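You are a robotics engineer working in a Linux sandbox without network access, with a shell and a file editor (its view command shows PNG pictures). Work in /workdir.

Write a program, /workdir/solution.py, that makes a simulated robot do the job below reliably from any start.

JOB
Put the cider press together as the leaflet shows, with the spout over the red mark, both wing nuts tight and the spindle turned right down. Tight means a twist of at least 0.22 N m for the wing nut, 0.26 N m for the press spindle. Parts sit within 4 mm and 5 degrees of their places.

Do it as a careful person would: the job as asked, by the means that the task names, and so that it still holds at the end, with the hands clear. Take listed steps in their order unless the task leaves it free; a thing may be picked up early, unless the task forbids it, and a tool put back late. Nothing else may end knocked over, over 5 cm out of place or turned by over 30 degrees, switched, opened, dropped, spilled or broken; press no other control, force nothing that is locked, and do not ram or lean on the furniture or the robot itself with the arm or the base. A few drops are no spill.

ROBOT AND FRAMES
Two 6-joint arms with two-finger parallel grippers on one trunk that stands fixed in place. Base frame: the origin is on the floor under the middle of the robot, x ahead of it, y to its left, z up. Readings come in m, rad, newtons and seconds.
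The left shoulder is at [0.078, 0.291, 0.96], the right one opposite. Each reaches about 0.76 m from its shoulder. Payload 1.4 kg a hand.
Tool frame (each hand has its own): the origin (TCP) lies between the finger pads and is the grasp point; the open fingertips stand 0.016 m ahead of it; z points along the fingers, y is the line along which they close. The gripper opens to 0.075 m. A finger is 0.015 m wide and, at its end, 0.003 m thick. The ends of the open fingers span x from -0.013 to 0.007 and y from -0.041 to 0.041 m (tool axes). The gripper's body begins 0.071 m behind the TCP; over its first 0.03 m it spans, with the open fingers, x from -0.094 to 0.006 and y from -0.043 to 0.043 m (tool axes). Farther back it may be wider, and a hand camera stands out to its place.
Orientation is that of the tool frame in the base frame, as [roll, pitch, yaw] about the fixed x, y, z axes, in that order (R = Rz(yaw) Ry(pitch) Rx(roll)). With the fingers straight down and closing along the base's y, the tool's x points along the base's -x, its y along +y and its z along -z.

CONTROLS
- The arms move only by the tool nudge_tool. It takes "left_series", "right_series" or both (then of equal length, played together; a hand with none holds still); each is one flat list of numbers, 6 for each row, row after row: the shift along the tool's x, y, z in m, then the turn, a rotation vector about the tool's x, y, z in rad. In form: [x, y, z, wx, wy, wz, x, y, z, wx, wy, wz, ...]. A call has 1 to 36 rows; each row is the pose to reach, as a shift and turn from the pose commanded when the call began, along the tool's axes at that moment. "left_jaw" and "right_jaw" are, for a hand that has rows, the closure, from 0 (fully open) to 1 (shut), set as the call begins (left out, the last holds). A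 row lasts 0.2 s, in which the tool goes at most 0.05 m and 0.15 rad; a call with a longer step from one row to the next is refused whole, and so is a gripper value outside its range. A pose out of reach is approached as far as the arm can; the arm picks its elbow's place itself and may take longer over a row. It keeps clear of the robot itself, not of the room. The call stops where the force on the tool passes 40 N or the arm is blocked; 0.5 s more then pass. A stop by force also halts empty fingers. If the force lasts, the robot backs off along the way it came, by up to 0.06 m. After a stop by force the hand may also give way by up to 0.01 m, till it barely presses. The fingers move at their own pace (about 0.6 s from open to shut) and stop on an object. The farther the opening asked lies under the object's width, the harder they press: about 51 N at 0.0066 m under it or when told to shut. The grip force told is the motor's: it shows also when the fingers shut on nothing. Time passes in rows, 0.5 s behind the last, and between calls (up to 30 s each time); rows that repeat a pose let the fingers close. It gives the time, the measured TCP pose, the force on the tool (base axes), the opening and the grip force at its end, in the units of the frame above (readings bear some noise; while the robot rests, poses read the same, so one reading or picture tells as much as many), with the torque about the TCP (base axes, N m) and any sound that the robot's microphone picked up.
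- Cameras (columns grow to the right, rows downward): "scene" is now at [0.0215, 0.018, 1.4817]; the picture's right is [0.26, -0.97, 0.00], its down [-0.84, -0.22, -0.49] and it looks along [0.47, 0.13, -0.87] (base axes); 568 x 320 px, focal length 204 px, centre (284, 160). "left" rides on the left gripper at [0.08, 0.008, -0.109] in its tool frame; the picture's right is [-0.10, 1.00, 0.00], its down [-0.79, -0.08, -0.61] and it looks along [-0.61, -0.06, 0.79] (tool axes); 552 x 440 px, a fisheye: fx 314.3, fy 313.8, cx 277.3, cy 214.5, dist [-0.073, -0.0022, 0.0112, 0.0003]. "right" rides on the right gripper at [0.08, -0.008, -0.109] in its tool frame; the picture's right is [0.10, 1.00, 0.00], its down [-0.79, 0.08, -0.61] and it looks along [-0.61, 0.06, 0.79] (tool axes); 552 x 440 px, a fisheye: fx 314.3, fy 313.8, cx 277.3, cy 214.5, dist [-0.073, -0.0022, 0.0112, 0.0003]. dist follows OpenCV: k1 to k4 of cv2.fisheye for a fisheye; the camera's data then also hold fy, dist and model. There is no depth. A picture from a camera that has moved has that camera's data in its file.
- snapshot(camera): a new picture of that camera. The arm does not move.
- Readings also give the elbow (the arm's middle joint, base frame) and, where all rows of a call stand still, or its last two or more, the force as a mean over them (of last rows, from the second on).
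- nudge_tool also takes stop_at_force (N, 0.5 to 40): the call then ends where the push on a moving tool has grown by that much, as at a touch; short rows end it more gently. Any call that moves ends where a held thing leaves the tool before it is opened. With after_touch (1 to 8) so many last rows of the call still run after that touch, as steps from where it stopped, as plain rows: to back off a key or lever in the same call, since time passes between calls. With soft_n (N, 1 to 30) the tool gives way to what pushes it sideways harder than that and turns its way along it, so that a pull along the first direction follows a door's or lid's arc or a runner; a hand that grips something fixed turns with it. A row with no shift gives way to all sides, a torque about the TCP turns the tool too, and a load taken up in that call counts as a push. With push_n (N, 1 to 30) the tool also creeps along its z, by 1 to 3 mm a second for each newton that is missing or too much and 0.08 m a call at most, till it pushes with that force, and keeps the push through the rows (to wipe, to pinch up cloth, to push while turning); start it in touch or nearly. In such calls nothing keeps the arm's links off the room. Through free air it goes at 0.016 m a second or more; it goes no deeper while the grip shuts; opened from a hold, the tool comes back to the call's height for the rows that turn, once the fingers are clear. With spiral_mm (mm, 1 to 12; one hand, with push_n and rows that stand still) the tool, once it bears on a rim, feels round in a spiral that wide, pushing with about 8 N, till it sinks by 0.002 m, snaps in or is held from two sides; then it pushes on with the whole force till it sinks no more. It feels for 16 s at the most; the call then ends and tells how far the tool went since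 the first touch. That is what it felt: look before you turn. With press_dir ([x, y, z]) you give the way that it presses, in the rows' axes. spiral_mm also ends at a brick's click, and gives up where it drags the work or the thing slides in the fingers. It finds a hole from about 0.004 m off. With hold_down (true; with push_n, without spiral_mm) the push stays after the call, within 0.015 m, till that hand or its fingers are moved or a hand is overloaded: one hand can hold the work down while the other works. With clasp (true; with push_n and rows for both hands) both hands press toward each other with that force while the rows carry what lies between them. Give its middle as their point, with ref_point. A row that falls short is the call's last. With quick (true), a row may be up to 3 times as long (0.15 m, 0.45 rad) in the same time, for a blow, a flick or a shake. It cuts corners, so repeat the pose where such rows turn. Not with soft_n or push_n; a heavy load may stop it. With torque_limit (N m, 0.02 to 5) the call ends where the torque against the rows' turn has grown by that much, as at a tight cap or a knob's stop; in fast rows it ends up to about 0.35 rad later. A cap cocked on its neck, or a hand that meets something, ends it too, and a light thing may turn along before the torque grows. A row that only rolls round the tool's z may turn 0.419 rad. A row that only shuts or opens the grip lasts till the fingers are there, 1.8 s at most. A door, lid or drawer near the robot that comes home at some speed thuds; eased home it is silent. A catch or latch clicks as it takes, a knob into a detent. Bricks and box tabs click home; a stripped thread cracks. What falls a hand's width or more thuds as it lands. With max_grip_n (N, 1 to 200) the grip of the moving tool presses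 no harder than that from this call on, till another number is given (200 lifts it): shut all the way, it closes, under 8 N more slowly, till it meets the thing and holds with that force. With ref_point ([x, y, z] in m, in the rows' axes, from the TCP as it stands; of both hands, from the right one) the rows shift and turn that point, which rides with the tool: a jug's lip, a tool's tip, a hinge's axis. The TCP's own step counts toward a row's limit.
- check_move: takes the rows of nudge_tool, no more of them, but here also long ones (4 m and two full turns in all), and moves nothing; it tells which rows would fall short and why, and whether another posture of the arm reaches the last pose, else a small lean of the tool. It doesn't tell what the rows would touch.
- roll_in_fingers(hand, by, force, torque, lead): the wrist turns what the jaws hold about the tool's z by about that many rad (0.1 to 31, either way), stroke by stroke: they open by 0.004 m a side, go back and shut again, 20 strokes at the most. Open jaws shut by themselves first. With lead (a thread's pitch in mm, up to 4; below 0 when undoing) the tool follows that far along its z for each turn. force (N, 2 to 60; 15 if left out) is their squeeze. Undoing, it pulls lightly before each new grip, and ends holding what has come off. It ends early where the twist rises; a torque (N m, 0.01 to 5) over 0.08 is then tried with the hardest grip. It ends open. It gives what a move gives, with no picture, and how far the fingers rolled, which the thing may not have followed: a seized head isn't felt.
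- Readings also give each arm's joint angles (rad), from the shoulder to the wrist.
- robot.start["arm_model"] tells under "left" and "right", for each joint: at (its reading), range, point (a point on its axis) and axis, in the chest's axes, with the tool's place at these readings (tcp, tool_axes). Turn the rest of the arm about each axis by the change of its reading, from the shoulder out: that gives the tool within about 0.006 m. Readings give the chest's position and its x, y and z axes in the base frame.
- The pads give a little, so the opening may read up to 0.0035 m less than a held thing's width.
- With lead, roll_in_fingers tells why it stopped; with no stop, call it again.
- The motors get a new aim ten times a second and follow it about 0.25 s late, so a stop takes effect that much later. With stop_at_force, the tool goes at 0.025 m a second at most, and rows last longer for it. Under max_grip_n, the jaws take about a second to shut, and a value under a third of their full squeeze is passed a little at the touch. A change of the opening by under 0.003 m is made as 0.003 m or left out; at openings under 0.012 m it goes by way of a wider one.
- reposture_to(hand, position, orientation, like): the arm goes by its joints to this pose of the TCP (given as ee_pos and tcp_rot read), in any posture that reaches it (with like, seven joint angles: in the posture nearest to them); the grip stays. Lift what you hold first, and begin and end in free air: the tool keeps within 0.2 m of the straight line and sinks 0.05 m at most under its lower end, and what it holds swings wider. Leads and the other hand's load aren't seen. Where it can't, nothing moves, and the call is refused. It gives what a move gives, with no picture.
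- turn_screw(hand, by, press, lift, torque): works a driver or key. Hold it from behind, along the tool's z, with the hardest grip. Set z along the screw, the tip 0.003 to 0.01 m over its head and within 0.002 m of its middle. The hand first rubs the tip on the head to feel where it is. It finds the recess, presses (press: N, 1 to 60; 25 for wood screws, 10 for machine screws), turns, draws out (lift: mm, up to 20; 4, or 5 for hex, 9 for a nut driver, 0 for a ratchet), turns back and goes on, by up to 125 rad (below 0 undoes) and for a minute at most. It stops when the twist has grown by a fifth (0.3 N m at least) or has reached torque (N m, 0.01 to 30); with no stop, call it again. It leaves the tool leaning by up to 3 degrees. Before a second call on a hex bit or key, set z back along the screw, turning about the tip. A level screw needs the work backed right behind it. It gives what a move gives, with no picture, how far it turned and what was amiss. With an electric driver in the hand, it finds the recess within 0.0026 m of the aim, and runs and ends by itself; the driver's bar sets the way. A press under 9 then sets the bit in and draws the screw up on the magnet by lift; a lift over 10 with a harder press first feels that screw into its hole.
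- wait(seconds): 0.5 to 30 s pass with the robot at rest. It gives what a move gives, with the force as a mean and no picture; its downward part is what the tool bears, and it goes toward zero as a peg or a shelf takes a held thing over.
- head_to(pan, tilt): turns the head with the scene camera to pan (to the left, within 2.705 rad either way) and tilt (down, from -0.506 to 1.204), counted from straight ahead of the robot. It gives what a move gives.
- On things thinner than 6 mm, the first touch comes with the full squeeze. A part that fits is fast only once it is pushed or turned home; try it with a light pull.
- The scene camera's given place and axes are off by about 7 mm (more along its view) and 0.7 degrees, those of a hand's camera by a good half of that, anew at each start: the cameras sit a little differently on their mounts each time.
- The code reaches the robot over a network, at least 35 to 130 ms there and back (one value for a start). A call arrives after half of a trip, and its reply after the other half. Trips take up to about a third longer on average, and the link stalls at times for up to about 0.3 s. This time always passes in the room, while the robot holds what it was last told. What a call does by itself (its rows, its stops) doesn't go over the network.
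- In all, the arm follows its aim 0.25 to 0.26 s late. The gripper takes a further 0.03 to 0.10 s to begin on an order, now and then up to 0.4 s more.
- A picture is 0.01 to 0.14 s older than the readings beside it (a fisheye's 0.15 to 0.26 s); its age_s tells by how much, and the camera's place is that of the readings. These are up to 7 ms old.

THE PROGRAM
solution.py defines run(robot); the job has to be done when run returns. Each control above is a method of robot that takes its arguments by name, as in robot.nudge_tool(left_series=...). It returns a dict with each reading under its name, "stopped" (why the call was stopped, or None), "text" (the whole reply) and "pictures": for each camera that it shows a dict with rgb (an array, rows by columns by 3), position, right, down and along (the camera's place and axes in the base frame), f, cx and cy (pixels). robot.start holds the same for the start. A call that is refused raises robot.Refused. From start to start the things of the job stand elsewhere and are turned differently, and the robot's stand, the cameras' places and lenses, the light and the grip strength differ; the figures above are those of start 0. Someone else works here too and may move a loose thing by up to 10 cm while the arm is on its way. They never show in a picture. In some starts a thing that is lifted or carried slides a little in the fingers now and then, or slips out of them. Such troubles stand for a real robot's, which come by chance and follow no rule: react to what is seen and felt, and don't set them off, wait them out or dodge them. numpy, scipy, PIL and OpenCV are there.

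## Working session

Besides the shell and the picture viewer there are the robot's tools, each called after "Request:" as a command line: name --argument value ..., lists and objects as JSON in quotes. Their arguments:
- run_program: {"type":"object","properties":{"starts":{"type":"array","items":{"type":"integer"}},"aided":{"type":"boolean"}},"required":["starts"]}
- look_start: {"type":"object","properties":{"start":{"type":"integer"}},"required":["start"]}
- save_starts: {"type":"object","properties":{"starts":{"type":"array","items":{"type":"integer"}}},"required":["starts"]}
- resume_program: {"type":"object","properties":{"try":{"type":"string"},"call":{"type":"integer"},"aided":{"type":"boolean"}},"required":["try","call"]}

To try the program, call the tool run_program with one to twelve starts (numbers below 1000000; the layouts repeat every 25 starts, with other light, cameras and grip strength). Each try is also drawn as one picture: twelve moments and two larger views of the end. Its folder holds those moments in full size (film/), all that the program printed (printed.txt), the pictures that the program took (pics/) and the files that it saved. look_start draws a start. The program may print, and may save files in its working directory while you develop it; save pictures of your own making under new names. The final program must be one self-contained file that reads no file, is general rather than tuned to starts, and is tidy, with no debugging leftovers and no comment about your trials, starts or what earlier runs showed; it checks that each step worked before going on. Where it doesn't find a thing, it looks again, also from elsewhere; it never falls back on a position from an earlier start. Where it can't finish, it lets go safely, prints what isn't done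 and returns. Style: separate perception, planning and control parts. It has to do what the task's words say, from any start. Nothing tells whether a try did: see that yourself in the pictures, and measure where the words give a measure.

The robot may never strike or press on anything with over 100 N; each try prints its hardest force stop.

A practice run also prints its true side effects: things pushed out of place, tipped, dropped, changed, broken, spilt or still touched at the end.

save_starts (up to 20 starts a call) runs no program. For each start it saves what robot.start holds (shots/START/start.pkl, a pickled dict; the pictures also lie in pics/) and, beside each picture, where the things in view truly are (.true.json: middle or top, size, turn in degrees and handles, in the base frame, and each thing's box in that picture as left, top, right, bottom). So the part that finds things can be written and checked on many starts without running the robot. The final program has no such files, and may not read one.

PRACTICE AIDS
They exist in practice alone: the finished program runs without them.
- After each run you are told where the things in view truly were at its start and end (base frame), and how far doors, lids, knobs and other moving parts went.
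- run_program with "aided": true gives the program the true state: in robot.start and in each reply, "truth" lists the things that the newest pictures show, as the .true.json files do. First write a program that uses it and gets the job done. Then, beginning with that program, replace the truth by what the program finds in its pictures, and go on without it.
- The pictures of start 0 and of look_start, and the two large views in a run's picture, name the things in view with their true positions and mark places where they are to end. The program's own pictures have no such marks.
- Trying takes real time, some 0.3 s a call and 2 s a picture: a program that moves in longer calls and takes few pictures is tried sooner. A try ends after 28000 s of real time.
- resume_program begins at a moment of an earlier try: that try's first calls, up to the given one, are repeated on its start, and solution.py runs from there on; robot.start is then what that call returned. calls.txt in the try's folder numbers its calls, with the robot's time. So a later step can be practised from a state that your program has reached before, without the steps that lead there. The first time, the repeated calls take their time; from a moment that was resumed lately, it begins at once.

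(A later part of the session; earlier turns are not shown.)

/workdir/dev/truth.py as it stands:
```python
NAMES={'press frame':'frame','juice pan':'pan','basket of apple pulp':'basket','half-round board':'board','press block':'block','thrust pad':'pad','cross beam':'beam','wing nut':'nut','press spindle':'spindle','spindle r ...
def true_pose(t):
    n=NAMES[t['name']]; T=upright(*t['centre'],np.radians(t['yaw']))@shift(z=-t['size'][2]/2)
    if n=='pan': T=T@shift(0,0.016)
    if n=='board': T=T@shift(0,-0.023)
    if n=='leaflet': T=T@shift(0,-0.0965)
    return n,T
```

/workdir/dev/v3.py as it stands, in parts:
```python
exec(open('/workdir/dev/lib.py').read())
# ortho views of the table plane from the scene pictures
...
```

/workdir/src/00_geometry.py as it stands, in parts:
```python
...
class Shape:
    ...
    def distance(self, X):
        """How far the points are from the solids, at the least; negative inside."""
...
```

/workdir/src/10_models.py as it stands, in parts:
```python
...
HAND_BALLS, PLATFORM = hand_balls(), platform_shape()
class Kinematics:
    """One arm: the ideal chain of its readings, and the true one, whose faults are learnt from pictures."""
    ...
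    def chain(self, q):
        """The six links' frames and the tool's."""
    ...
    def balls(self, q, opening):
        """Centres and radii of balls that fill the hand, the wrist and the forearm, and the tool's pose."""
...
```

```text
CHK [ 0.34 -0.    1.05] [ 1.23  0.14  2.15 -0.28  2.67 -1.41] every row is in reach
CHK [0.23 0.35 1.03] [ 0.34 -0.96  2.36  1.07  2.04 -0.87] every row is in reach
CHK [0.35 0.06 0.97] [ 1.14  0.42  1.91  0.82  2.7  -1.39] every row is in reach
CHK [ 0.3  -0.01  0.93] [0.55 0.17 2.25 0.18 0.9  1.72] every row is in reach
CHK [0.32 0.32 0.97] [-0.16 -0.01  1.88  1.19  1.59  0.73] every row is in reach
CHK [0.44 0.01 0.92] [ 0.48  0.28  2.29 -0.43  0.86 -1.74] every row is in reach
CHK [0.43 0.18 1.04] [ 0.65 -0.09  2.11  0.11  2.56  0.24] every row is in reach

start 38: the program ran to its end; ended at 65 s after 66 calls; force stops 0; side effects: none; picture: runs/008_start38/film.png
truly, at the start (base frame, m): press frame middle [0.307, 0.105, 0.844], turned 3.0 degrees; juice pan middle [0.277, 0.397, 0.752], turned 78.0 degrees; basket of apple pulp middle [0.66, 0.355, 0.785], turned 2.0 degrees; half-round board middle [0.251, -0.206, 0.756], turned 138.0 degrees; half-round board middle [0.363, -0.149, 0.756], turned 87.0 degrees; press block middle [0.21, -0.094, 0.751], turned 163.0 degrees; thrust pad middle [0.526, -0.192, 0.751], turned 175.0 degrees; cross beam middle [0.385, -0.033, 0.749], turned 0.0 degrees; wing nut middle [0.309, -0.309, 0.75], turned -100.0 degrees; wing nut middle [0.405, -0.293, 0.75], turned -20.0 degrees; press spindle middle [0.461, -0.116, 0.751], turned -108.0 degrees; spindle rest middle [0.508, 0.065, 0.757], turned -90.0 degrees; leaflet middle [0.675, -0.125, 0.873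], turned -86.0 degrees
truly, at the end (base frame, m): press frame middle [0.307, 0.105, 0.844], turned 3.0 degrees; juice pan middle [0.277, 0.397, 0.752], turned 78.0 degrees; basket of apple pulp middle [0.66, 0.355, 0.785], turned 2.0 degrees; half-round board middle [0.251, -0.206, 0.756], turned 138.0 degrees; half-round board middle [0.363, -0.149, 0.756], turned 87.0 degrees; press block middle [0.21, -0.094, 0.751], turned 163.0 degrees; thrust pad middle [0.526, -0.192, 0.751], turned 175.0 degrees; cross beam middle [0.385, -0.033, 0.749], turned 0.0 degrees; wing nut middle [0.309, -0.309, 0.75], turned -100.0 degrees; wing nut middle [0.405, -0.293, 0.75], turned -20.0 degrees; press spindle middle [0.461, -0.116, 0.751], turned -108.0 degrees; spindle rest middle [0.508, 0.065, 0.757], turned -90.0 degrees
time: 64.3
left_ee_pos: [0.4682, 0.2992, 0.9988]
left_tcp_rot: [-3.103, 0.134, -2.836]
left_force: [-0.2, 0.5, 0.6]
left_mean force: [-0.23, 0.38, 1.53]
left_moment: [-0.04, -0.03, -0.04]
left_gripper_width: 0.075
left_grasp_force: 0.2
left_joint angles: [-0.028, 0.621, 0.0, 0.918, 1.464, 1.571, 0.276]
left_elbow: [0.2341, 0.305, 1.175]
right_ee_pos: [0.2197, -0.5178, 1.0574]
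right_tcp_rot: [-3.14, 0.208, 2.197]
right_force: [-0.6, 0.1, -0.9]
right_mean force: [-0.66, 0.57, -0.84]
right_moment: [-0.02, 0.04, 0.0]
right_gripper_width: 0.075
right_grasp_force: 0.0
right_joint angles: [-0.937, 0.016, 0.0, 1.482, 1.436, 1.574, 0.005]
right_elbow: [0.0742, -0.319, 1.2242]
left joints allow a turn about the tool's z of: [2.443, -1.745]
chest position: [-0.0, -0.0001, 0.96]
chest axes: [[1.0, 0.0, 0.0], [0.0, 1.0, 0.0], [0.0, 0.0, 1.0]]
head pan, tilt: [0.148, 1.0]
CHK [0.44 0.09 0.99] [ 0.68  0.36  1.44  1.03  1.77 -1.28] every row is in reach
CHK [0.28 0.2  0.91] [ 0.86 -0.41  2.61  0.39  2.24  0.05] every row is in reach
CHK [0.26 0.08 0.98] [ 0.86 -0.83  2.9  -0.21  1.4  -1.06] every row is in reach
CHK [0.31 0.47 0.87] [-0.7   0.27  1.97  0.84  1.48  0.34] every row is in reach
CHK [0.46 0.52 1.04] [-0.59 -0.07  2.11  0.05  1.06 -1.41] every row is in reach
CHK [0.35 0.15 0.82] [ 0.92  0.68  1.94  0.9   2.25 -1.47] every row is in reach
CHK [0.37 0.29 0.84] [-0.08  0.53  1.78  1.11  1.12 -1.64] every row is in reach
CHK [0.52 0.06 1.02] [ 0.25  0.46  1.43  0.44  0.76 -0.17] every row is in reach
CHK [0.37 0.3  0.78] [-0.22  0.52  2.07  0.62  1.4   1.34] every row is in reach
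CHK [0.46 0.36 0.78] [-0.54  1.25  1.24  1.35  0.67  1.62] left hand would fall short: row 1 (row 1: joint 4 at its end (1 is at the shoulder); short by 0.206 m and 2.182 rad; another posture of the arm reaches the last pose)
CHK [0.36 0.24 0.8 ] [ 0.75  1.05  1.89  1.01  2.66 -1.07] left hand would fall short: row 1 (row 1: joint 4 at its end (1 is at the shoulder); short by 0.21 m and 2.548 rad; another posture of the arm reaches the last pose)
CHK [0.29 0.26 0.78] [ 0.28  0.32  2.37  0.42  1.58 -0.57] every row is in reach
CHK [0.53 0.22 1.04] [0.16 0.08 1.85 0.4  1.79 1.94] every row is in reach
CHK [ 0.23 -0.01  0.78] [1.01 0.61 1.87 0.56 1.49 0.19] every row is in reach
CHK [0.6  0.51 0.94] [-0.51  1.06  0.52  1.02  1.01 -0.28] every row is in reach

start 39: the program ran to its end; ended at 70 s after 66 calls; force stops 0; side effects: none; picture: runs/008_start39/film.png
truly, at the start (base frame, m): press frame middle [0.327, 0.153, 0.844], turned 4.0 degrees; juice pan middle [0.416, 0.515, 0.752], turned -47.0 degrees; basket of apple pulp middle [0.542, 0.27, 0.785], turned -1.0 degrees; half-round board middle [0.193, -0.206, 0.756], turned 16.0 degrees; half-round board middle [0.46, -0.258, 0.756], turned 157.0 degrees; press block middle [0.504, -0.042, 0.751], turned 88.0 degrees; thrust pad middle [0.307, 0.02, 0.751], turned 170.0 degrees; cross beam middle [0.292, -0.084, 0.749], turned 2.0 degrees; wing nut middle [0.308, -0.139, 0.75], turned 25.0 degrees; wing nut middle [0.421, -0.144, 0.75], turned 22.0 degrees; press spindle middle [0.535, 0.036, 0.781], turned -2.0 degrees; spindle rest middle [0.525, 0.091, 0.757], turned -76.0 degrees
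truly, at the end (base frame, m): press frame middle [0.327, 0.153, 0.844], turned 4.0 degrees; juice pan middle [0.416, 0.515, 0.752], turned -47.0 degrees; basket of apple pulp middle [0.542, 0.27, 0.785], turned -1.0 degrees; half-round board middle [0.193, -0.206, 0.756], turned 16.0 degrees; half-round board middle [0.46, -0.258, 0.756], turned 157.0 degrees; press block middle [0.504, -0.042, 0.751], turned 88.0 degrees; thrust pad middle [0.307, 0.02, 0.751], turned 170.0 degrees; cross beam middle [0.292, -0.084, 0.749], turned 2.0 degrees; wing nut middle [0.308, -0.139, 0.75], turned 25.0 degrees; wing nut middle [0.421, -0.144, 0.75], turned 22.0 degrees; press spindle middle [0.535, 0.036, 0.781], turned -2.0 degrees; spindle rest middle [0.525, 0.091, 0.757], turned -76.0 degrees
time: 68.0
left_ee_pos: [0.4663, 0.2986, 0.9967]
left_tcp_rot: [-3.103, 0.129, -2.836]
left_force: [-2.7, 0.6, -2.0]
left_mean force: [-2.72, 0.18, -2.65]
left_moment: [-0.04, 0.01, -0.05]
left_gripper_width: 0.0749
left_grasp_force: 0.1
left_joint angles: [-0.026, 0.611, 0.0, 0.942, 1.454, 1.571, 0.278]
left_elbow: [0.2308, 0.3049, 1.176]
right_ee_pos: [0.2194, -0.5191, 1.0604]
right_tcp_rot: [-3.138, 0.21, 2.195]
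right_force: [2.1, -2.6, 2.7]
right_mean force: [2.47, -2.92, 2.48]
right_moment: [-0.03, 0.04, -0.03]
right_gripper_width: 0.0749
right_grasp_force: 0.0
right_joint angles: [-0.941, 0.019, 0.0, 1.468, 1.445, 1.574, 0.005]
right_elbow: [0.075, -0.3202, 1.2241]
left joints allow a turn about the tool's z of: [2.443, -1.745]
chest position: [0.0, -0.0, 0.9598]
chest axes: [[1.0, 0.0, 0.0], [0.0, 1.0, 0.0], [0.0, 0.0, 1.0]]
head pan, tilt: [0.15, 1.002]
CHK [0.59 0.25 0.93] [-0.19  1.05  0.76  1.13  0.32 -1.14] every row is in reach
CHK [0.21 0.32 0.88] [-0.3  -0.54  2.63  0.94  1.65  1.49] every row is in reach
CHK [0.42 0.32 0.94] [ 0.01 -0.29  2.56 -0.    1.94  1.66] every row is in reach
CHK [0.32 0.44 0.88] [-0.68  0.63  1.53  1.34  1.33  0.31] every row is in reach
CHK [0.2 0.2 0.9] [ 0.4  -0.37  2.43  1.05  1.61  1.46] every row is in reach
CHK [0.45 0.2  0.84] [0.18 0.66 1.51 0.89 1.62 0.74] every row is in reach
CHK [0.34 0.4  0.97] [-0.2   0.09  1.76  1.18  1.65 -0.79] every row is in reach
CHK [0.55 0.2  0.95] [-0.15  0.69  1.81 -0.27  0.42  1.78] every row is in reach
CHK [0.32 0.43 0.81] [-0.99  0.55  2.35  0.13  0.58  0.5 ] every row is in reach
CHK [0.26 0.12 0.91] [0.91 0.49 1.64 1.35 1.91 0.18] every row is in reach
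CHK [0.4  0.2  0.95] [0.1  0.11 1.89 0.89 1.47 1.49] every row is in reach
CHK [0.33 0.17 0.95] [ 0.66  0.14  1.84  1.06  1.79 -0.56] every row is in reach
CHK [0.47 0.15 0.83] [0.58 0.88 1.28 1.23 2.47 1.94] every row is in reach
CHK [0.51 0.38 0.78] [-0.31  0.65  1.98  0.    1.43  1.24] every row is in reach
CHK [0.21 0.24 0.94] [ 0.21 -0.31  2.25  1.19  1.23 -0.64] every row is in reach

start 41: the program ran to its end; ended at 69 s after 66 calls; force stops 0; side effects: none; picture: runs/008_start41/film.png
truly, at the start (base frame, m): press frame middle [0.455, 0.198, 0.844], turned -88.0 degrees; juice pan middle [0.431, 0.478, 0.752], turned -133.0 degrees; basket of apple pulp middle [0.7, 0.354, 0.785], turned 6.0 degrees; half-round board middle [0.321, -0.131, 0.756], turned 22.0 degrees; half-round board middle [0.35, -0.025, 0.756], turned 130.0 degrees; press block middle [0.442, -0.054, 0.751], turned -2.0 degrees; thrust pad middle [0.317, -0.201, 0.751], turned -95.0 degrees; cross beam middle [0.602, -0.116, 0.749], turned 74.0 degrees; wing nut middle [0.313, -0.311, 0.75], turned 38.0 degrees; wing nut middle [0.486, -0.197, 0.75], turned -72.0 degrees; press spindle middle [0.568, -0.003, 0.751], turned -103.0 degrees; spindle rest middle [0.608, 0.115, 0.757], turned -90.0 degrees
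truly, at the end (base frame, m): press frame middle [0.455, 0.198, 0.844], turned -88.0 degrees; juice pan middle [0.431, 0.478, 0.752], turned -133.0 degrees; basket of apple pulp middle [0.7, 0.354, 0.785], turned 6.0 degrees; half-round board middle [0.321, -0.131, 0.756], turned 22.0 degrees; half-round board middle [0.35, -0.025, 0.756], turned 130.0 degrees; press block middle [0.442, -0.054, 0.751], turned -2.0 degrees; thrust pad middle [0.317, -0.201, 0.751], turned -95.0 degrees; cross beam middle [0.602, -0.116, 0.749], turned 74.0 degrees; wing nut middle [0.313, -0.311, 0.75], turned 38.0 degrees; wing nut middle [0.486, -0.197, 0.75], turned -72.0 degrees; press spindle middle [0.568, -0.003, 0.751], turned -103.0 degrees; spindle rest middle [0.608, 0.115, 0.757], turned -90.0 degrees
time: 67.3
left_ee_pos: [0.4674, 0.3004, 0.9973]
left_tcp_rot: [-3.105, 0.135, -2.833]
left_force: [5.4, 0.5, 1.7]
left_mean force: [5.53, 0.5, 2.29]
left_moment: [-0.02, 0.01, -0.04]
left_gripper_width: 0.075
left_grasp_force: 0.1
left_joint angles: [-0.03, 0.614, 0.0, 0.934, 1.456, 1.573, 0.278]
left_elbow: [0.232, 0.3051, 1.176]
right_ee_pos: [0.2187, -0.5212, 1.0601]
right_tcp_rot: [3.142, 0.21, 2.198]
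right_force: [2.3, -3.3, 2.9]
right_mean force: [2.49, -2.61, 2.38]
right_moment: [-0.02, 0.04, -0.04]
right_gripper_width: 0.075
right_grasp_force: 0.0
right_joint angles: [-0.949, 0.024, 0.0, 1.463, 1.447, 1.569, -0.003]
right_elbow: [0.0751, -0.322, 1.2239]
left joints allow a turn about the tool's z of: [2.443, -1.745]
chest position: [0.0, 0.0001, 0.96]
chest axes: [[1.0, 0.0, 0.0], [0.0, 1.0, 0.0], [0.0, 0.0, 1.0]]
head pan, tilt: [0.15, 1.0]
CHK [0.24 0.11 1.02] [ 0.88  0.04  1.63  1.39  1.51 -0.69] every row is in reach
CHK [0.29 0.16 0.9 ] [ 0.58 -0.55  2.76  0.1   1.82  0.79] every row is in reach
CHK [0.57 0.14 0.85] [0.26 0.79 1.29 0.71 1.69 1.48] every row is in reach
CHK [0.37 0.31 0.92] [-0.54  0.79  1.73  1.44  0.41 -0.08] every row is in reach
CHK [0.45 0.09 0.77] [0.82 0.98 1.52 0.74 2.77 1.71] every row is in reach
CHK [0.49 0.43 1.05] [ 0.1   0.41  1.72  0.26  2.8  -1.36] left hand would fall short: row 1 (row 1: joint 4 at its end (1 is at the shoulder); short by 0.13 m and 1.623 rad; another posture of the arm reaches the last pose)
CHK [ 0.2  -0.06  0.85] [1.1  0.74 1.35 1.19 1.59 0.99] every row is in reach
CHK [0.33 0.09 0.84] [0.62 0.53 1.71 0.9  1.58 0.42] every row is in reach
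CHK [0.49 0.15 0.93] [ 0.64  0.4   1.93 -0.01  2.58  0.17] every row is in reach
CHK [0.43 0.29 0.9 ] [0.08 0.39 1.67 1.13 1.94 1.96] every row is in reach
CHK [0.49 0.47 0.88] [-0.76  0.82  2.03 -0.74  0.37  1.76] every row is in reach
CHK [0.48 0.51 0.97] [-0.22  0.36  1.64  0.62  2.01 -1.31] every row is in reach
CHK [0.4  0.2  0.97] [-0.04  0.21  1.76  1.17  1.09  1.96] every row is in reach
CHK [0.54 0.2  0.8 ] [0.08 0.78 1.53 0.41 1.34 0.61] every row is in reach
CHK [0.42 0.48 0.96] [-0.66  0.5   1.35  1.13  1.15  0.34] every row is in reach

start 44: the program ran to its end; ended at 68 s after 66 calls; force stops 0; side effects: none; picture: runs/008_start44/film.png
truly, at the start (base frame, m): press frame middle [0.398, 0.204, 0.844], turned 5.0 degrees; juice pan middle [0.416, 0.451, 0.752], turned -162.0 degrees; basket of apple pulp middle [0.647, 0.342, 0.785], turned -160.0 degrees; half-round board middle [0.305, 0.041, 0.756], turned 21.0 degrees; half-round board middle [0.527, -0.259, 0.756], turned 22.0 degrees; press block middle [0.454, -0.027, 0.751], turned -86.0 degrees; thrust pad middle [0.335, -0.163, 0.751], turned -167.0 degrees; cross beam middle [0.731, 0.159, 0.749], turned -174.0 degrees; wing nut middle [0.291, -0.233, 0.75], turned -14.0 degrees; wing nut middle [0.508, -0.119, 0.75], turned 11.0 degrees; press spindle middle [0.675, 0.066, 0.781], turned -89.0 degrees; spindle rest middle [0.636, 0.051, 0.757], turned -82.0 degrees
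truly, at the end (base frame, m): press frame middle [0.398, 0.204, 0.844], turned 5.0 degrees; juice pan middle [0.416, 0.451, 0.752], turned -162.0 degrees; basket of apple pulp middle [0.647, 0.342, 0.785], turned -160.0 degrees; half-round board middle [0.305, 0.041, 0.756], turned 21.0 degrees; half-round board middle [0.527, -0.259, 0.756], turned 22.0 degrees; press block middle [0.454, -0.027, 0.751], turned -86.0 degrees; thrust pad middle [0.335, -0.163, 0.751], turned -167.0 degrees; cross beam middle [0.731, 0.159, 0.749], turned -174.0 degrees; wing nut middle [0.291, -0.233, 0.75], turned -14.0 degrees; wing nut middle [0.508, -0.119, 0.75], turned 11.0 degrees; press spindle middle [0.675, 0.066, 0.781], turned -89.0 degrees; spindle rest middle [0.636, 0.051, 0.757], turned -82.0 degrees
time: 67.2
left_ee_pos: [0.4676, 0.2991, 0.998]
left_tcp_rot: [-3.107, 0.133, -2.84]
left_force: [-6.7, 0.6, -2.7]
left_mean force: [-6.64, 0.51, -2.71]
left_moment: [-0.04, -0.01, -0.05]
left_gripper_width: 0.075
left_grasp_force: 0.1
left_joint angles: [-0.026, 0.621, 0.0, 0.922, 1.463, 1.573, 0.274]
left_elbow: [0.2329, 0.3048, 1.1749]
right_ee_pos: [0.2205, -0.5184, 1.0594]
right_tcp_rot: [-3.138, 0.209, 2.192]
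right_force: [2.2, -3.0, 3.1]
right_mean force: [2.1, -2.9, 2.53]
right_moment: [-0.05, 0.03, -0.03]
right_gripper_width: 0.075
right_grasp_force: 0.0
right_joint angles: [-0.935, 0.019, 0.0, 1.47, 1.443, 1.576, 0.014]
right_elbow: [0.075, -0.32, 1.224]
left joints allow a turn about the tool's z of: [2.443, -1.745]
chest position: [-0.0001, -0.0, 0.96]
chest axes: [[1.0, 0.0, 0.0], [0.0, 1.0, 0.0], [0.0, 0.0, 1.0]]
head pan, tilt: [0.152, 0.998]
CHK [0.56 0.25 0.85] [ 0.22  0.86  1.14  0.84  1.83 -0.48] every row is in reach
CHK [0.45 0.44 0.83] [-0.49  0.77  1.4   0.94  1.37  0.65] every row is in reach
CHK [0.36 0.01 0.98] [ 0.79  0.57  1.08  1.31  1.62 -0.02] every row is in reach
CHK [0.25 0.5  1.02] [-1.15 -0.24  1.98  1.15  0.78 -1.54] every row is in reach
CHK [ 0.35 -0.07  0.91] [ 0.87  0.25  2.33 -0.4   1.72  1.82] every row is in reach
CHK [ 0.38 -0.03  0.99] [0.55 0.13 2.1  0.1  1.13 1.95] every row is in reach
CHK [ 0.36 -0.03  0.78] [0.79 0.79 1.53 0.65 1.65 0.89] every row is in reach
CHK [0.5  0.21 0.91] [0.52 0.53 1.76 0.32 2.68 0.39] every row is in reach
CHK [0.6 0.4 0.9] [-0.13  0.68  1.32  0.47  1.74 -0.07] every row is in reach
CHK [0.35 0.51 0.93] [-0.52  0.07  2.02  0.63  1.61 -0.97] every row is in reach
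CHK [0.3  0.29 0.79] [-0.34  0.4   2.31  0.5   1.1   0.44] every row is in reach
CHK [0.35 0.14 0.87] [ 0.82  0.77  1.47  1.29  2.17 -0.16] every row is in reach
CHK [0.44 0.19 0.79] [ 0.57  1.11  1.16  1.3   2.07 -1.03] every row is in reach
CHK [0.31 0.31 0.92] [ 0.16 -0.4   2.42  0.8   1.6  -1.64] every row is in reach
CHK [0.55 0.31 0.99] [ 0.14  0.18  1.95  0.15  1.75 -1.62] every row is in reach

start 45: the program ran to its end; ended at 65 s after 66 calls; force stops 0; side effects: none; picture: runs/008_start45/film.png
truly, at the start (base frame, m): press frame middle [0.355, 0.245, 0.844], turned -90.0 degrees; juice pan middle [0.396, 0.541, 0.752], turned -30.0 degrees; basket of apple pulp middle [0.61, 0.366, 0.785], turned -35.0 degrees; half-round board middle [0.457, -0.047, 0.756], turned -44.0 degrees; half-round board middle [0.431, -0.162, 0.756], turned 103.0 degrees; press block middle [0.322, 0.02, 0.751], turned 35.0 degrees; thrust pad middle [0.281, -0.069, 0.751], turned -18.0 degrees; cross beam middle [0.211, 0.139, 0.749], turned 100.0 degrees; wing nut middle [0.19, -0.069, 0.75], turned 50.0 degrees; wing nut middle [0.339, -0.083, 0.75], turned -112.0 degrees; press spindle middle [0.513, 0.174, 0.751], turned -109.0 degrees; spindle rest middle [0.513, 0.108, 0.757], turned -105.0 degrees
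truly, at the end (base frame, m): press frame middle [0.355, 0.245, 0.844], turned -90.0 degrees; juice pan middle [0.396, 0.541, 0.752], turned -30.0 degrees; basket of apple pulp middle [0.61, 0.366, 0.785], turned -35.0 degrees; half-round board middle [0.457, -0.047, 0.756], turned -44.0 degrees; half-round board middle [0.431, -0.162, 0.756], turned 103.0 degrees; press block middle [0.322, 0.02, 0.751], turned 35.0 degrees; thrust pad middle [0.281, -0.069, 0.751], turned -18.0 degrees; cross beam middle [0.211, 0.139, 0.749], turned 100.0 degrees; wing nut middle [0.19, -0.069, 0.75], turned 50.0 degrees; wing nut middle [0.339, -0.083, 0.75], turned -112.0 degrees; press spindle middle [0.513, 0.174, 0.751], turned -109.0 degrees; spindle rest middle [0.513, 0.108, 0.757], turned -105.0 degrees
time: 64.1
left_ee_pos: [0.4672, 0.3003, 0.9974]
left_tcp_rot: [-3.107, 0.135, -2.831]
left_force: [1.9, 0.5, 1.3]
left_mean force: [2.54, 0.73, 1.75]
left_moment: [-0.03, -0.02, -0.06]
left_gripper_width: 0.0749
left_grasp_force: 0.0
left_joint angles: [-0.03, 0.613, 0.0, 0.935, 1.452, 1.574, 0.279]
left_elbow: [0.2319, 0.3049, 1.176]
right_ee_pos: [0.2193, -0.5208, 1.0598]
right_tcp_rot: [-3.138, 0.206, 2.197]
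right_force: [2.5, -2.4, 2.5]
right_mean force: [2.22, -2.97, 2.55]
right_moment: [-0.01, -0.03, -0.05]
right_gripper_width: 0.0749
right_grasp_force: 0.0
right_joint angles: [-0.944, 0.024, 0.0, 1.464, 1.447, 1.574, 0.002]
right_elbow: [0.0761, -0.3208, 1.2241]
left joints allow a turn about the tool's z of: [2.443, -1.745]
chest position: [-0.0, 0.0, 0.9602]
chest axes: [[1.0, 0.0, 0.0], [0.0, 1.0, 0.0], [0.0, 0.0, 1.0]]
head pan, tilt: [0.15, 1.002]
CHK [0.36 0.5  0.87] [-0.6   0.5   1.62  0.97  1.45 -0.43] every row is in reach
CHK [0.24 0.18 0.78] [ 0.54 -0.03  2.77  0.03  1.56  0.21] left hand would fall short: row 1 (row 1: the arm would meet the robot's body; short by 0.015 m and 0.035 rad; no clear posture reaches the last pose from here; it does with the tool turned by [-0.105, 0.227, -0.087] rad about the base axes)
CHK [0.27 0.32 0.84] [ 0.54  0.45  2.29  0.9   2.14 -1.1 ] every row is in reach
CHK [0.29 0.45 0.92] [-1.1   0.17  2.2   0.77  0.61  0.18] every row is in reach
CHK [0.47 0.17 1.01] [ 0.7   0.47  1.58  1.05  2.6  -1.72] left hand would fall short: row 1 (row 1: joint 4 at its end (1 is at the shoulder); short by 0.122 m and 2.653 rad; another posture of the arm reaches the last pose)
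CHK [0.46 0.49 0.94] [-0.62  0.91  0.75  1.5   1.18  0.38] every row is in reach
CHK [0.31 0.1  1.03] [ 0.9  -0.14  1.84  0.99  1.76 -0.99] every row is in reach
CHK [0.29 0.54 0.88] [-0.46  0.19  2.9  -1.21  2.22 -0.39] every row is in reach
CHK [0.5  0.36 0.87] [ 0.12  0.49  1.84  0.29  2.17 -0.53] every row is in reach
CHK [0.33 0.55 0.97] [-1.04 -0.05  2.17  0.37  0.63 -1.04] every row is in reach
CHK [0.59 0.   0.81] [0.41 0.95 1.41 0.04 1.47 1.5 ] every row is in reach
CHK [0.3  0.04 0.82] [0.8  0.47 1.87 0.63 1.58 0.24] every row is in reach
CHK [0.21 0.14 0.82] [0.72 0.23 2.27 0.91 1.71 1.87] every row is in reach
CHK [0.3  0.21 0.88] [0.41 0.14 2.08 0.99 1.89 1.26] every row is in reach
CHK [0.5  0.47 0.85] [-0.23  0.98  0.92  1.19  1.81 -0.6 ] every row is in reach

start 49: the program ran to its end; ended at 65 s after 66 calls; force stops 0; side effects: none; picture: runs/008_start49/film.png
truly, at the start (base frame, m): press frame middle [0.339, 0.25, 0.844], turned -87.0 degrees; juice pan middle [0.3, 0.579, 0.752], turned -34.0 degrees; basket of apple pulp middle [0.581, 0.438, 0.785], turned -103.0 degrees; half-round board middle [0.249, -0.18, 0.756], turned -39.0 degrees; half-round board middle [0.5, -0.14, 0.756], turned 65.0 degrees; press block middle [0.556, -0.025, 0.751], turned -12.0 degrees; thrust pad middle [0.215, -0.064, 0.751], turned 6.0 degrees; cross beam middle [0.411, 0.072, 0.749], turned -3.0 degrees; wing nut middle [0.213, 0.063, 0.75], turned 148.0 degrees; wing nut middle [0.263, -0.006, 0.75], turned 4.0 degrees; press spindle middle [0.528, 0.285, 0.751], turned 124.0 degrees; spindle rest middle [0.508, 0.165, 0.757], turned -90.0 degrees
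truly, at the end (base frame, m): press frame middle [0.339, 0.25, 0.844], turned -87.0 degrees; juice pan middle [0.3, 0.579, 0.752], turned -34.0 degrees; basket of apple pulp middle [0.581, 0.438, 0.785], turned -103.0 degrees; half-round board middle [0.249, -0.18, 0.756], turned -39.0 degrees; half-round board middle [0.5, -0.14, 0.756], turned 65.0 degrees; press block middle [0.556, -0.025, 0.751], turned -12.0 degrees; thrust pad middle [0.215, -0.064, 0.751], turned 6.0 degrees; cross beam middle [0.411, 0.072, 0.749], turned -3.0 degrees; wing nut middle [0.213, 0.063, 0.75], turned 148.0 degrees; wing nut middle [0.263, -0.006, 0.75], turned 4.0 degrees; press spindle middle [0.528, 0.285, 0.751], turned 124.0 degrees; spindle rest middle [0.508, 0.165, 0.757], turned -90.0 degrees; leaflet middle [0.71, 0.094, 0.873], turned -87.0 degrees
time: 63.5
left_ee_pos: [0.4672, 0.3001, 0.9978]
left_tcp_rot: [-3.107, 0.134, -2.838]
left_force: [-6.2, -0.8, -2.9]
left_mean force: [-6.47, -0.04, -2.9]
left_moment: [-0.02, -0.05, 0.0]
left_gripper_width: 0.0751
left_grasp_force: 0.1
left_joint angles: [-0.028, 0.616, 0.0, 0.929, 1.459, 1.573, 0.272]
left_elbow: [0.2331, 0.305, 1.1751]
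right_ee_pos: [0.2196, -0.5195, 1.0588]
right_tcp_rot: [-3.136, 0.208, 2.197]
right_force: [1.6, 0.4, -2.1]
right_mean force: [0.08, -0.26, -1.18]
right_moment: [-0.04, -0.02, -0.05]
right_gripper_width: 0.0751
right_grasp_force: 0.1
right_joint angles: [-0.939, 0.021, 0.0, 1.471, 1.442, 1.578, 0.005]
right_elbow: [0.0748, -0.32, 1.224]
left joints allow a turn about the tool's z of: [2.443, -1.745]
chest position: [0.0, -0.0, 0.9599]
chest axes: [[1.0, 0.0, 0.0], [0.0, 1.0, 0.0], [0.0, 0.0, 1.0]]
head pan, tilt: [0.152, 1.0]
CHK [ 0.5  -0.09  0.91] [ 0.82  0.66  1.82 -0.65  1.89 -0.05] every row is in reach
CHK [ 0.42 -0.07  0.81] [ 0.52  0.93  1.92 -0.89  0.71  0.62] every row is in reach
CHK [0.55 0.07 0.86] [ 0.51  0.78  2.18 -1.2   1.56 -1.29] every row is in reach
CHK [0.29 0.26 0.84] [-0.05  0.07  2.34  0.75  1.5   1.13] every row is in reach
CHK [ 0.39 -0.08  0.8 ] [ 0.62  1.11  2.14 -1.47  1.04  1.85] every row is in reach
CHK [0.5  0.32 0.84] [ 0.27  0.93  1.32  0.9   2.5  -0.09] every row is in reach
CHK [0.21 0.19 0.82] [ 1.02 -0.27  2.81  0.28  2.08  0.45] left hand would fall short: row 1 (row 1: the arm would meet the robot's body; short by 0.036 m and 0.105 rad; no clear posture reaches the last pose from here; it does with the tool turned by [-0.14, 0.506, -0.07] rad about the base axes)
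CHK [0.36 0.09 1.01] [ 1.07  0.01  2.25  0.01  2.64 -0.84] every row is in reach
CHK [0.22 0.02 1.04] [ 0.57 -0.23  2.17  0.81  0.78  1.92] every row is in reach
CHK [0.22 0.16 1.02] [ 1.06 -0.66  2.25  0.95  1.96 -0.16] every row is in reach
CHK [0.41 0.53 0.86] [-0.65  0.68  1.39  0.93  1.44  0.07] every row is in reach
CHK [0.26 0.02 1.01] [ 0.56 -0.36  2.52  0.03  0.49 -1.53] every row is in reach
CHK [0.36 0.19 0.96] [ 0.57  0.03  1.91  0.94  1.78 -0.83] every row is in reach
CHK [0.56 0.5  0.78] [-0.21  1.    1.26  0.39  2.21  0.28] every row is in reach
CHK [0.42 0.22 1.  ] [-0.23 -0.04  2.4  -0.09  0.67  1.55] every row is in reach
```

```bash
cd /workdir
cat > dev/a1.py <<'EOF'
exec(open('/workdir/dev/lib.py').read())
np.set_printoptions(precision=1,suppress=True,linewidth=200)
for f in sorted(glob.glob('runs/008_*/steps.pkl'))[:12:4]:
    R=pickle.load(open(f,'rb')); q0=R[9][0]; print(f)
    for j in range(6):
        if j in (0,3): print('cmd ',np.array([(r[0]-q0)[j]*1e3 for r in R]))
        print('q',j,np.array([(r[1]-q0)[j]*1e3 for r in R]))
K=Kinematics('left')
import re
for f in sorted(glob.glob('runs/008_*/printed.txt')):
    for l in open(f):
        if l.startswith('CHK'):
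            q=np.array(re.findall(r'\[(.*?)\]',l)[1].split(),float); c,r,T=K.balls(q,0.075); d=(PLATFORM.distance(c)-r)
            if 'body' in l or d.min()<0.02: print(round(d.min()*1000),d.argmin(),len(r),l[l.index('] ',30)+2:][:100].strip())
EOF
python3 dev/a1.py
```

```text
runs/008_start26/steps.pkl
cmd  [ 2.  4.  6.  8. 10.  8.  6.  4.  2.  0. -2. -4. -6. -6. -4. -2.  0.  2.  4.  4.]
q 0 [ 1.9  2.7  2.8  6.5  8.6  7.   7.4  4.3  2.6 -0.4 -4.2 -4.4 -6.1 -6.1 -4.6 -3.6 -1.9  0.6  3.   3. ]
q 1 [-3.9 -0.4 -0.2  1.5  2.6  4.   3.3  4.1  3.6  5.1  1.  -0.8 -2.8 -5.  -4.8 -5.6  2.  -1.9 -0.4 -0.4]
q 2 [10.7 11.4 20.3 16.1 20.9 12.6 11.2  4.1 -0.1 -8.  -8.4 -4.6 -8.6 -3.7 -0.9  3.8 -5.7  5.5  7.4  7.4]
cmd  [  5.  10.  15.  20.  25.  20.  15.  10.   5.   0.  -5. -10. -15. -15. -10.  -5.   0.   5.  10.  10.]
q 3 [ -5.3   3.    2.   12.6  16.6  17.4  12.5  12.6  10.7   9.1   0.5  -7.  -11.4 -14.1 -12.8  -8.5   2.6   0.7   6.4   6.4]
q 4 [ 4.1  8.1 11.6 15.2 20.4 17.8 18.5 14.2  9.1  5.4 -1.4 -3.2 -8.9 -8.9 -8.1 -7.  -2.6  3.1  6.5  6.5]
q 5 [  4.2   6.4  10.7  17.6  23.9  22.2  19.4  12.1   6.3   1.1  -6.1  -7.5 -15.4 -15.4 -15.8  -8.5  -3.6   3.    8.7   8.7]
runs/008_start32/steps.pkl
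cmd  [ 2.  4.  6.  8. 10.  8.  6.  4.  2.  0. -2. -4. -6. -6. -4. -2.  0.  2.  4.  4.]
q 0 [-0.3  2.9  4.7  7.1  7.5  6.   6.6  4.1  2.9  0.7 -2.1 -5.4 -8.5 -8.  -6.1 -2.6 -0.8  0.4  0.6  0.6]
q 1 [ 2.   1.6  1.1  2.9  9.8  8.8  9.3  9.5  7.   8.2  0.2 -4.  -3.3 -5.1 -6.9 -3.8 -4.9 -1.4  1.6  1.6]
q 2 [  2.4   9.6  15.1  17.5  11.5  10.1   5.2  -5.6  -2.3 -10.4  -0.4   1.5  -7.6  -4.3   1.1  -5.8   6.8   4.1   4.9   4.9]
cmd  [  5.  10.  15.  20.  25.  20.  15.  10.   5.   0.  -5. -10. -15. -15. -10.  -5.   0.   5.  10.  10.]
q 3 [  2.8   2.9   5.8  12.   21.9  18.8  17.7  17.7   9.3  11.   -2.3 -10.8 -10.8 -12.3 -12.8  -3.7  -1.8   5.5   8.4   8.4]
q 4 [ -2.2   4.9   7.7  11.7  17.   15.6  14.6  10.2   8.4   4.    0.1  -6.2 -11.7 -12.  -11.8  -5.6  -1.7   2.    7.8   7.8]
q 5 [  0.3   5.7  12.7  19.3  21.   21.3  16.8  15.    8.6   3.3  -1.9  -8.4 -11.9 -13.3 -13.3  -4.7  -2.4   2.9   6.3   6.3]
runs/008_start41/steps.pkl
cmd  [ 2.  4.  6.  8. 10.  8.  6.  4.  2.  0. -2. -4. -6. -6. -4. -2.  0.  2.  4.  4.]
q 0 [ 0.5  2.3  3.1  6.8  7.7  6.4  5.2  2.6 -0.  -1.6 -2.3 -6.  -8.  -8.  -3.7 -4.3 -1.4 -0.9  0.8  0.8]
q 1 [ 5.7  4.3  8.5 10.   7.9  5.6 10.8  6.3  2.1  2.8 -1.4 -0.7 -2.1 -2.  -4.2 -3.7  1.3 -0.4 -2.  -2.1]
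q 2 [ -2.3   2.4  -1.4   1.7  16.6  16.1  -1.7   7.    5.6  -7.7   1.6  -9.6 -12.5 -13.2  -5.1   4.5  -4.6   3.5  14.   14.7]
cmd  [  5.  10.  15.  20.  25.  20.  15.  10.   5.   0.  -5. -10. -15. -15. -10.  -5.   0.   5.  10.  10.]
q 3 [  2.5   5.3  10.6  19.9  18.7  17.4  19.4  11.7   4.3   4.4  -6.9  -6.  -10.6 -10.1  -9.1  -9.2  -0.4   0.3   0.4  -0.1]
q 4 [  4.3   8.6  10.8  12.7  17.   17.   16.2  11.1   8.8   4.4   0.2  -6.7 -10.4 -10.4  -7.8  -7.7  -0.7   3.2   6.5   6.5]
q 5 [ -0.    5.9  10.9  17.   21.2  19.8  13.3  13.6   7.6   2.6  -2.2 -10.2 -15.5 -15.5 -13.9  -9.1  -3.2   1.5   6.4   6.4]
-39 51 62 left hand would fall short: row 1 (row 1: the arm would meet the robot's body; short by 0.025 m and
-55 55 62 left hand would fall short: row 1 (row 1: the arm would meet the robot's body; short by 0.024 m and
-62 51 62 left hand would fall short: row 1 (row 1: the arm would meet the robot's body; short by 0.028 m and
1 55 62 every row is in reach
-17 51 62 every row is in reach
-17 51 62 every row is in reach
2 56 62 every row is in reach
-19 40 62 left hand would fall short: row 1 (row 1: joint 6 at its end (1 is at the shoulder); short by 0.266
-20 49 62 left hand would fall short: row 1 (row 1: the arm would meet the robot's body; short by 0.022 m and
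-17 56 62 every row is in reach
-22 28 62 every row is in reach
-80 51 62 left hand would fall short: row 1 (row 1: the arm would meet the robot's body; short by 0.104 m and
15 38 62 every row is in reach
13 51 62 every row is in reach
-18 51 62 every row is in reach
-10 25 62 every row is in reach
0 15 62 every row is in reach
-14 57 62 every row is in reach
-4 51 62 every row is in reach
-65 51 62 left hand would fall short: row 1 (row 1: the arm would meet the robot's body; short by 0.015 m and
6 51 62 every row is in reach
1 51 62 every row is in reach
-54 51 62 left hand would fall short: row 1 (row 1: the arm would meet the robot's body; short by 0.036 m and
```

```bash
cd /workdir && cat > dev/a2.py <<'EOF'
exec(open('/workdir/dev/lib.py').read())
np.set_printoptions(precision=1,suppress=True,linewidth=200)
K=Kinematics('left'); E=[];F=[]
for f in sorted(glob.glob('runs/008_*/steps.pkl')):
    R=pickle.load(open(f,'rb'))
    E.append([np.r_[(K.chain(r[1])[-1]-K.chain(r[0])[-1])[:3,3]*1e3,(r[1]-r[0])*1e3] for r in R]); F.append([np.r_[r[2],r[3]*10] for r in R])
E=np.array(E);F=np.array(F)
for j in range(9): print(j,'mean',E[:,:,j].mean(0),'sd',E[:,:,j].std(0).mean().round(2), 'runsd',E[:,:,j].mean(1).std().round(2))
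for k in (0,5):
  for j in range(3): print(E[k,:,j])
  for j in range(3): print('F',F[k,:,j])
print(np.corrcoef(np.c_[E.reshape(-1,9)[:,:3],F.reshape(-1,6)[:,:3]].T))
print(np.diff([r[4] for r in R]))
EOF
python3 dev/a2.py
```

```text
0 mean [ 0.1  0.1  0.1  0.1  0.  -0.3 -0.5 -0.6 -0.9 -0.5 -0.7 -0.7 -0.6 -0.6 -0.3 -0.  -0.1 -0.1 -0.2 -0.1] sd 0.53 runsd 0.31
1 mean [-0.  -0.   0.  -0.1 -0.1  0.1  0.2  0.4  0.7  0.6  0.7  0.7  0.8  0.8  0.4  0.2 -0.1  0.   0.1  0.1] sd 0.48 runsd 0.27
2 mean [ 0.4  0.2  0.1  0.5  0.2 -0.  -0.7 -0.6 -0.8 -0.5 -1.  -0.7 -0.6 -0.5 -0.3  0.3  0.1  0.5  0.3  0.3] sd 0.7 runsd 0.31
3 mean [-0.5 -0.7 -1.2 -1.3 -1.6 -1.  -0.2 -0.6 -1.  -0.4 -0.4 -0.1 -0.3 -0.2 -0.6 -1.2 -0.2 -0.9 -1.3 -1.4] sd 1.36 runsd 0.72
4 mean [-2.6 -3.4 -3.9 -3.8 -5.3 -0.4  0.2  1.1  1.   2.2  2.1  0.8  2.6  2.5 -3.1 -3.4 -3.8 -4.3 -4.4 -4.4] sd 3.12 runsd 1.81
5 mean [ 2.4  4.7  6.   4.1  7.7  0.8  2.7  1.   1.7 -1.5  0.8  1.5 -2.1 -2.1  6.3  4.2  5.6  4.8  6.   5.8] sd 6.0 runsd 2.98
6 mean [-2.9 -4.8 -5.7 -4.1 -6.6  0.5  0.4  2.2  2.7  3.7  3.   2.3  4.6  4.5 -3.9 -3.6 -4.4 -4.  -4.6 -4.6] sd 3.92 runsd 1.77
7 mean [-2.5 -2.8 -3.8 -5.  -5.3 -1.5  1.4  1.8  2.9  3.8  4.4  5.4  5.   5.   0.9 -2.6 -1.7 -2.8 -3.7 -3.9] sd 1.84 runsd 0.85
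8 mean [-4.2 -4.4 -3.9 -3.5 -3.7  0.3  3.   3.2  2.9  3.9  3.4  3.9  3.1  3.  -1.2 -3.6 -2.8 -3.7 -3.4 -3.6] sd 2.18 runsd 1.02
[ 0.7  0.2  0.3  0.1 -0.2 -0.3 -0.4 -0.6 -1.  -0.6 -0.1 -0.5 -0.3 -0.6  0.  -0.3  0.4  0.2  0.1  0.1]
[-0.1  0.4  0.9 -0.1 -0.2 -0.1 -0.2  0.5  0.3  1.   1.6  1.2  1.   1.   0.8  0.5  0.5  0.3 -0.1 -0.1]
[ 0.2 -0.1 -1.   0.6  0.3  0.5 -0.2 -0.1 -0.1 -0.1  0.3 -1.2 -0.7 -1.  -0.5  0.   0.6  0.7  0.9  0.9]
F [ 1.1  1.2  3.3  0.3 -5.6 -8.4 -2.  -1.2 -3.5 -0.1 -5.8  7.1 11.5  8.1  7.3  5.7 -6.  -7.7 -3.9 -5.5]
F [ 1.4 -0.1  0.9  0.4  0.8  0.6  0.   0.3 -1.1 -1.3 -0.2 -0.2  0.   0.1  0.5  1.   0.4  0.3 -0.3  0.3]
F [ 1.9  0.6  2.2  2.6 -3.  -2.6 -3.4 -1.7 -2.5 -0.7 -2.7  3.5  4.3  3.   2.8  2.7 -3.4 -4.8 -3.2 -1.9]
[-1.5 -0.4 -0.8 -1.  -0.2  0.2 -0.3 -0.7 -0.2 -0.3 -1.3 -1.7 -0.7 -0.7 -1.  -0.7 -0.8 -0.2 -1.3 -1.3]
[ 0.7  0.2  0.   0.6  0.1  0.3  0.   0.3  0.3  0.6  0.6  0.4  1.   1.   0.3 -0.1 -0.7 -0.5  0.2  0.2]
[-0.   0.3 -0.8  0.1  0.9 -1.3 -1.3 -1.9 -0.5 -1.1 -1.8 -1.8  0.4  0.4 -1.2  0.7  0.3  0.4 -1.3 -1.3]
F [-7.1 -3.1  4.2  5.3 -6.4  6.3  6.8  8.1  3.2  4.1  3.   0.7  0.  -0.7  7.9 -1.7  3.2 -6.7  6.2  5.9]
F [ 0.3  1.2  1.   0.   0.4  0.9  0.1  0.1 -0.3 -0.7 -0.5  0.3 -0.1 -1.2  0.5  0.6 -0.2  1.1  0.7  1.5]
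F [-3.  -0.9  1.9  2.8 -2.7  2.7  1.2  3.3  1.2  2.9  1.  -1.3  0.5 -0.4  3.2  0.4  1.7 -3.   1.5  2.2]
[[ 1.  -0.1  0.4 -0.2  0.3 -0.1]
 [-0.1  1.  -0.3  0.1 -0.4 -0. ]
 [ 0.4 -0.3  1.  -0.5  0.2 -0.3]
 [-0.2  0.1 -0.5  1.   0.1  0.9]
 [ 0.3 -0.4  0.2  0.1  1.   0.2]
 [-0.1 -0.  -0.3  0.9  0.2  1. ]]
[1.  1.  1.  1.  1.  1.  1.1 1.  1.  1.  1.  1.  1.  1.1 1.  1.  1.  1.  1. ]
```

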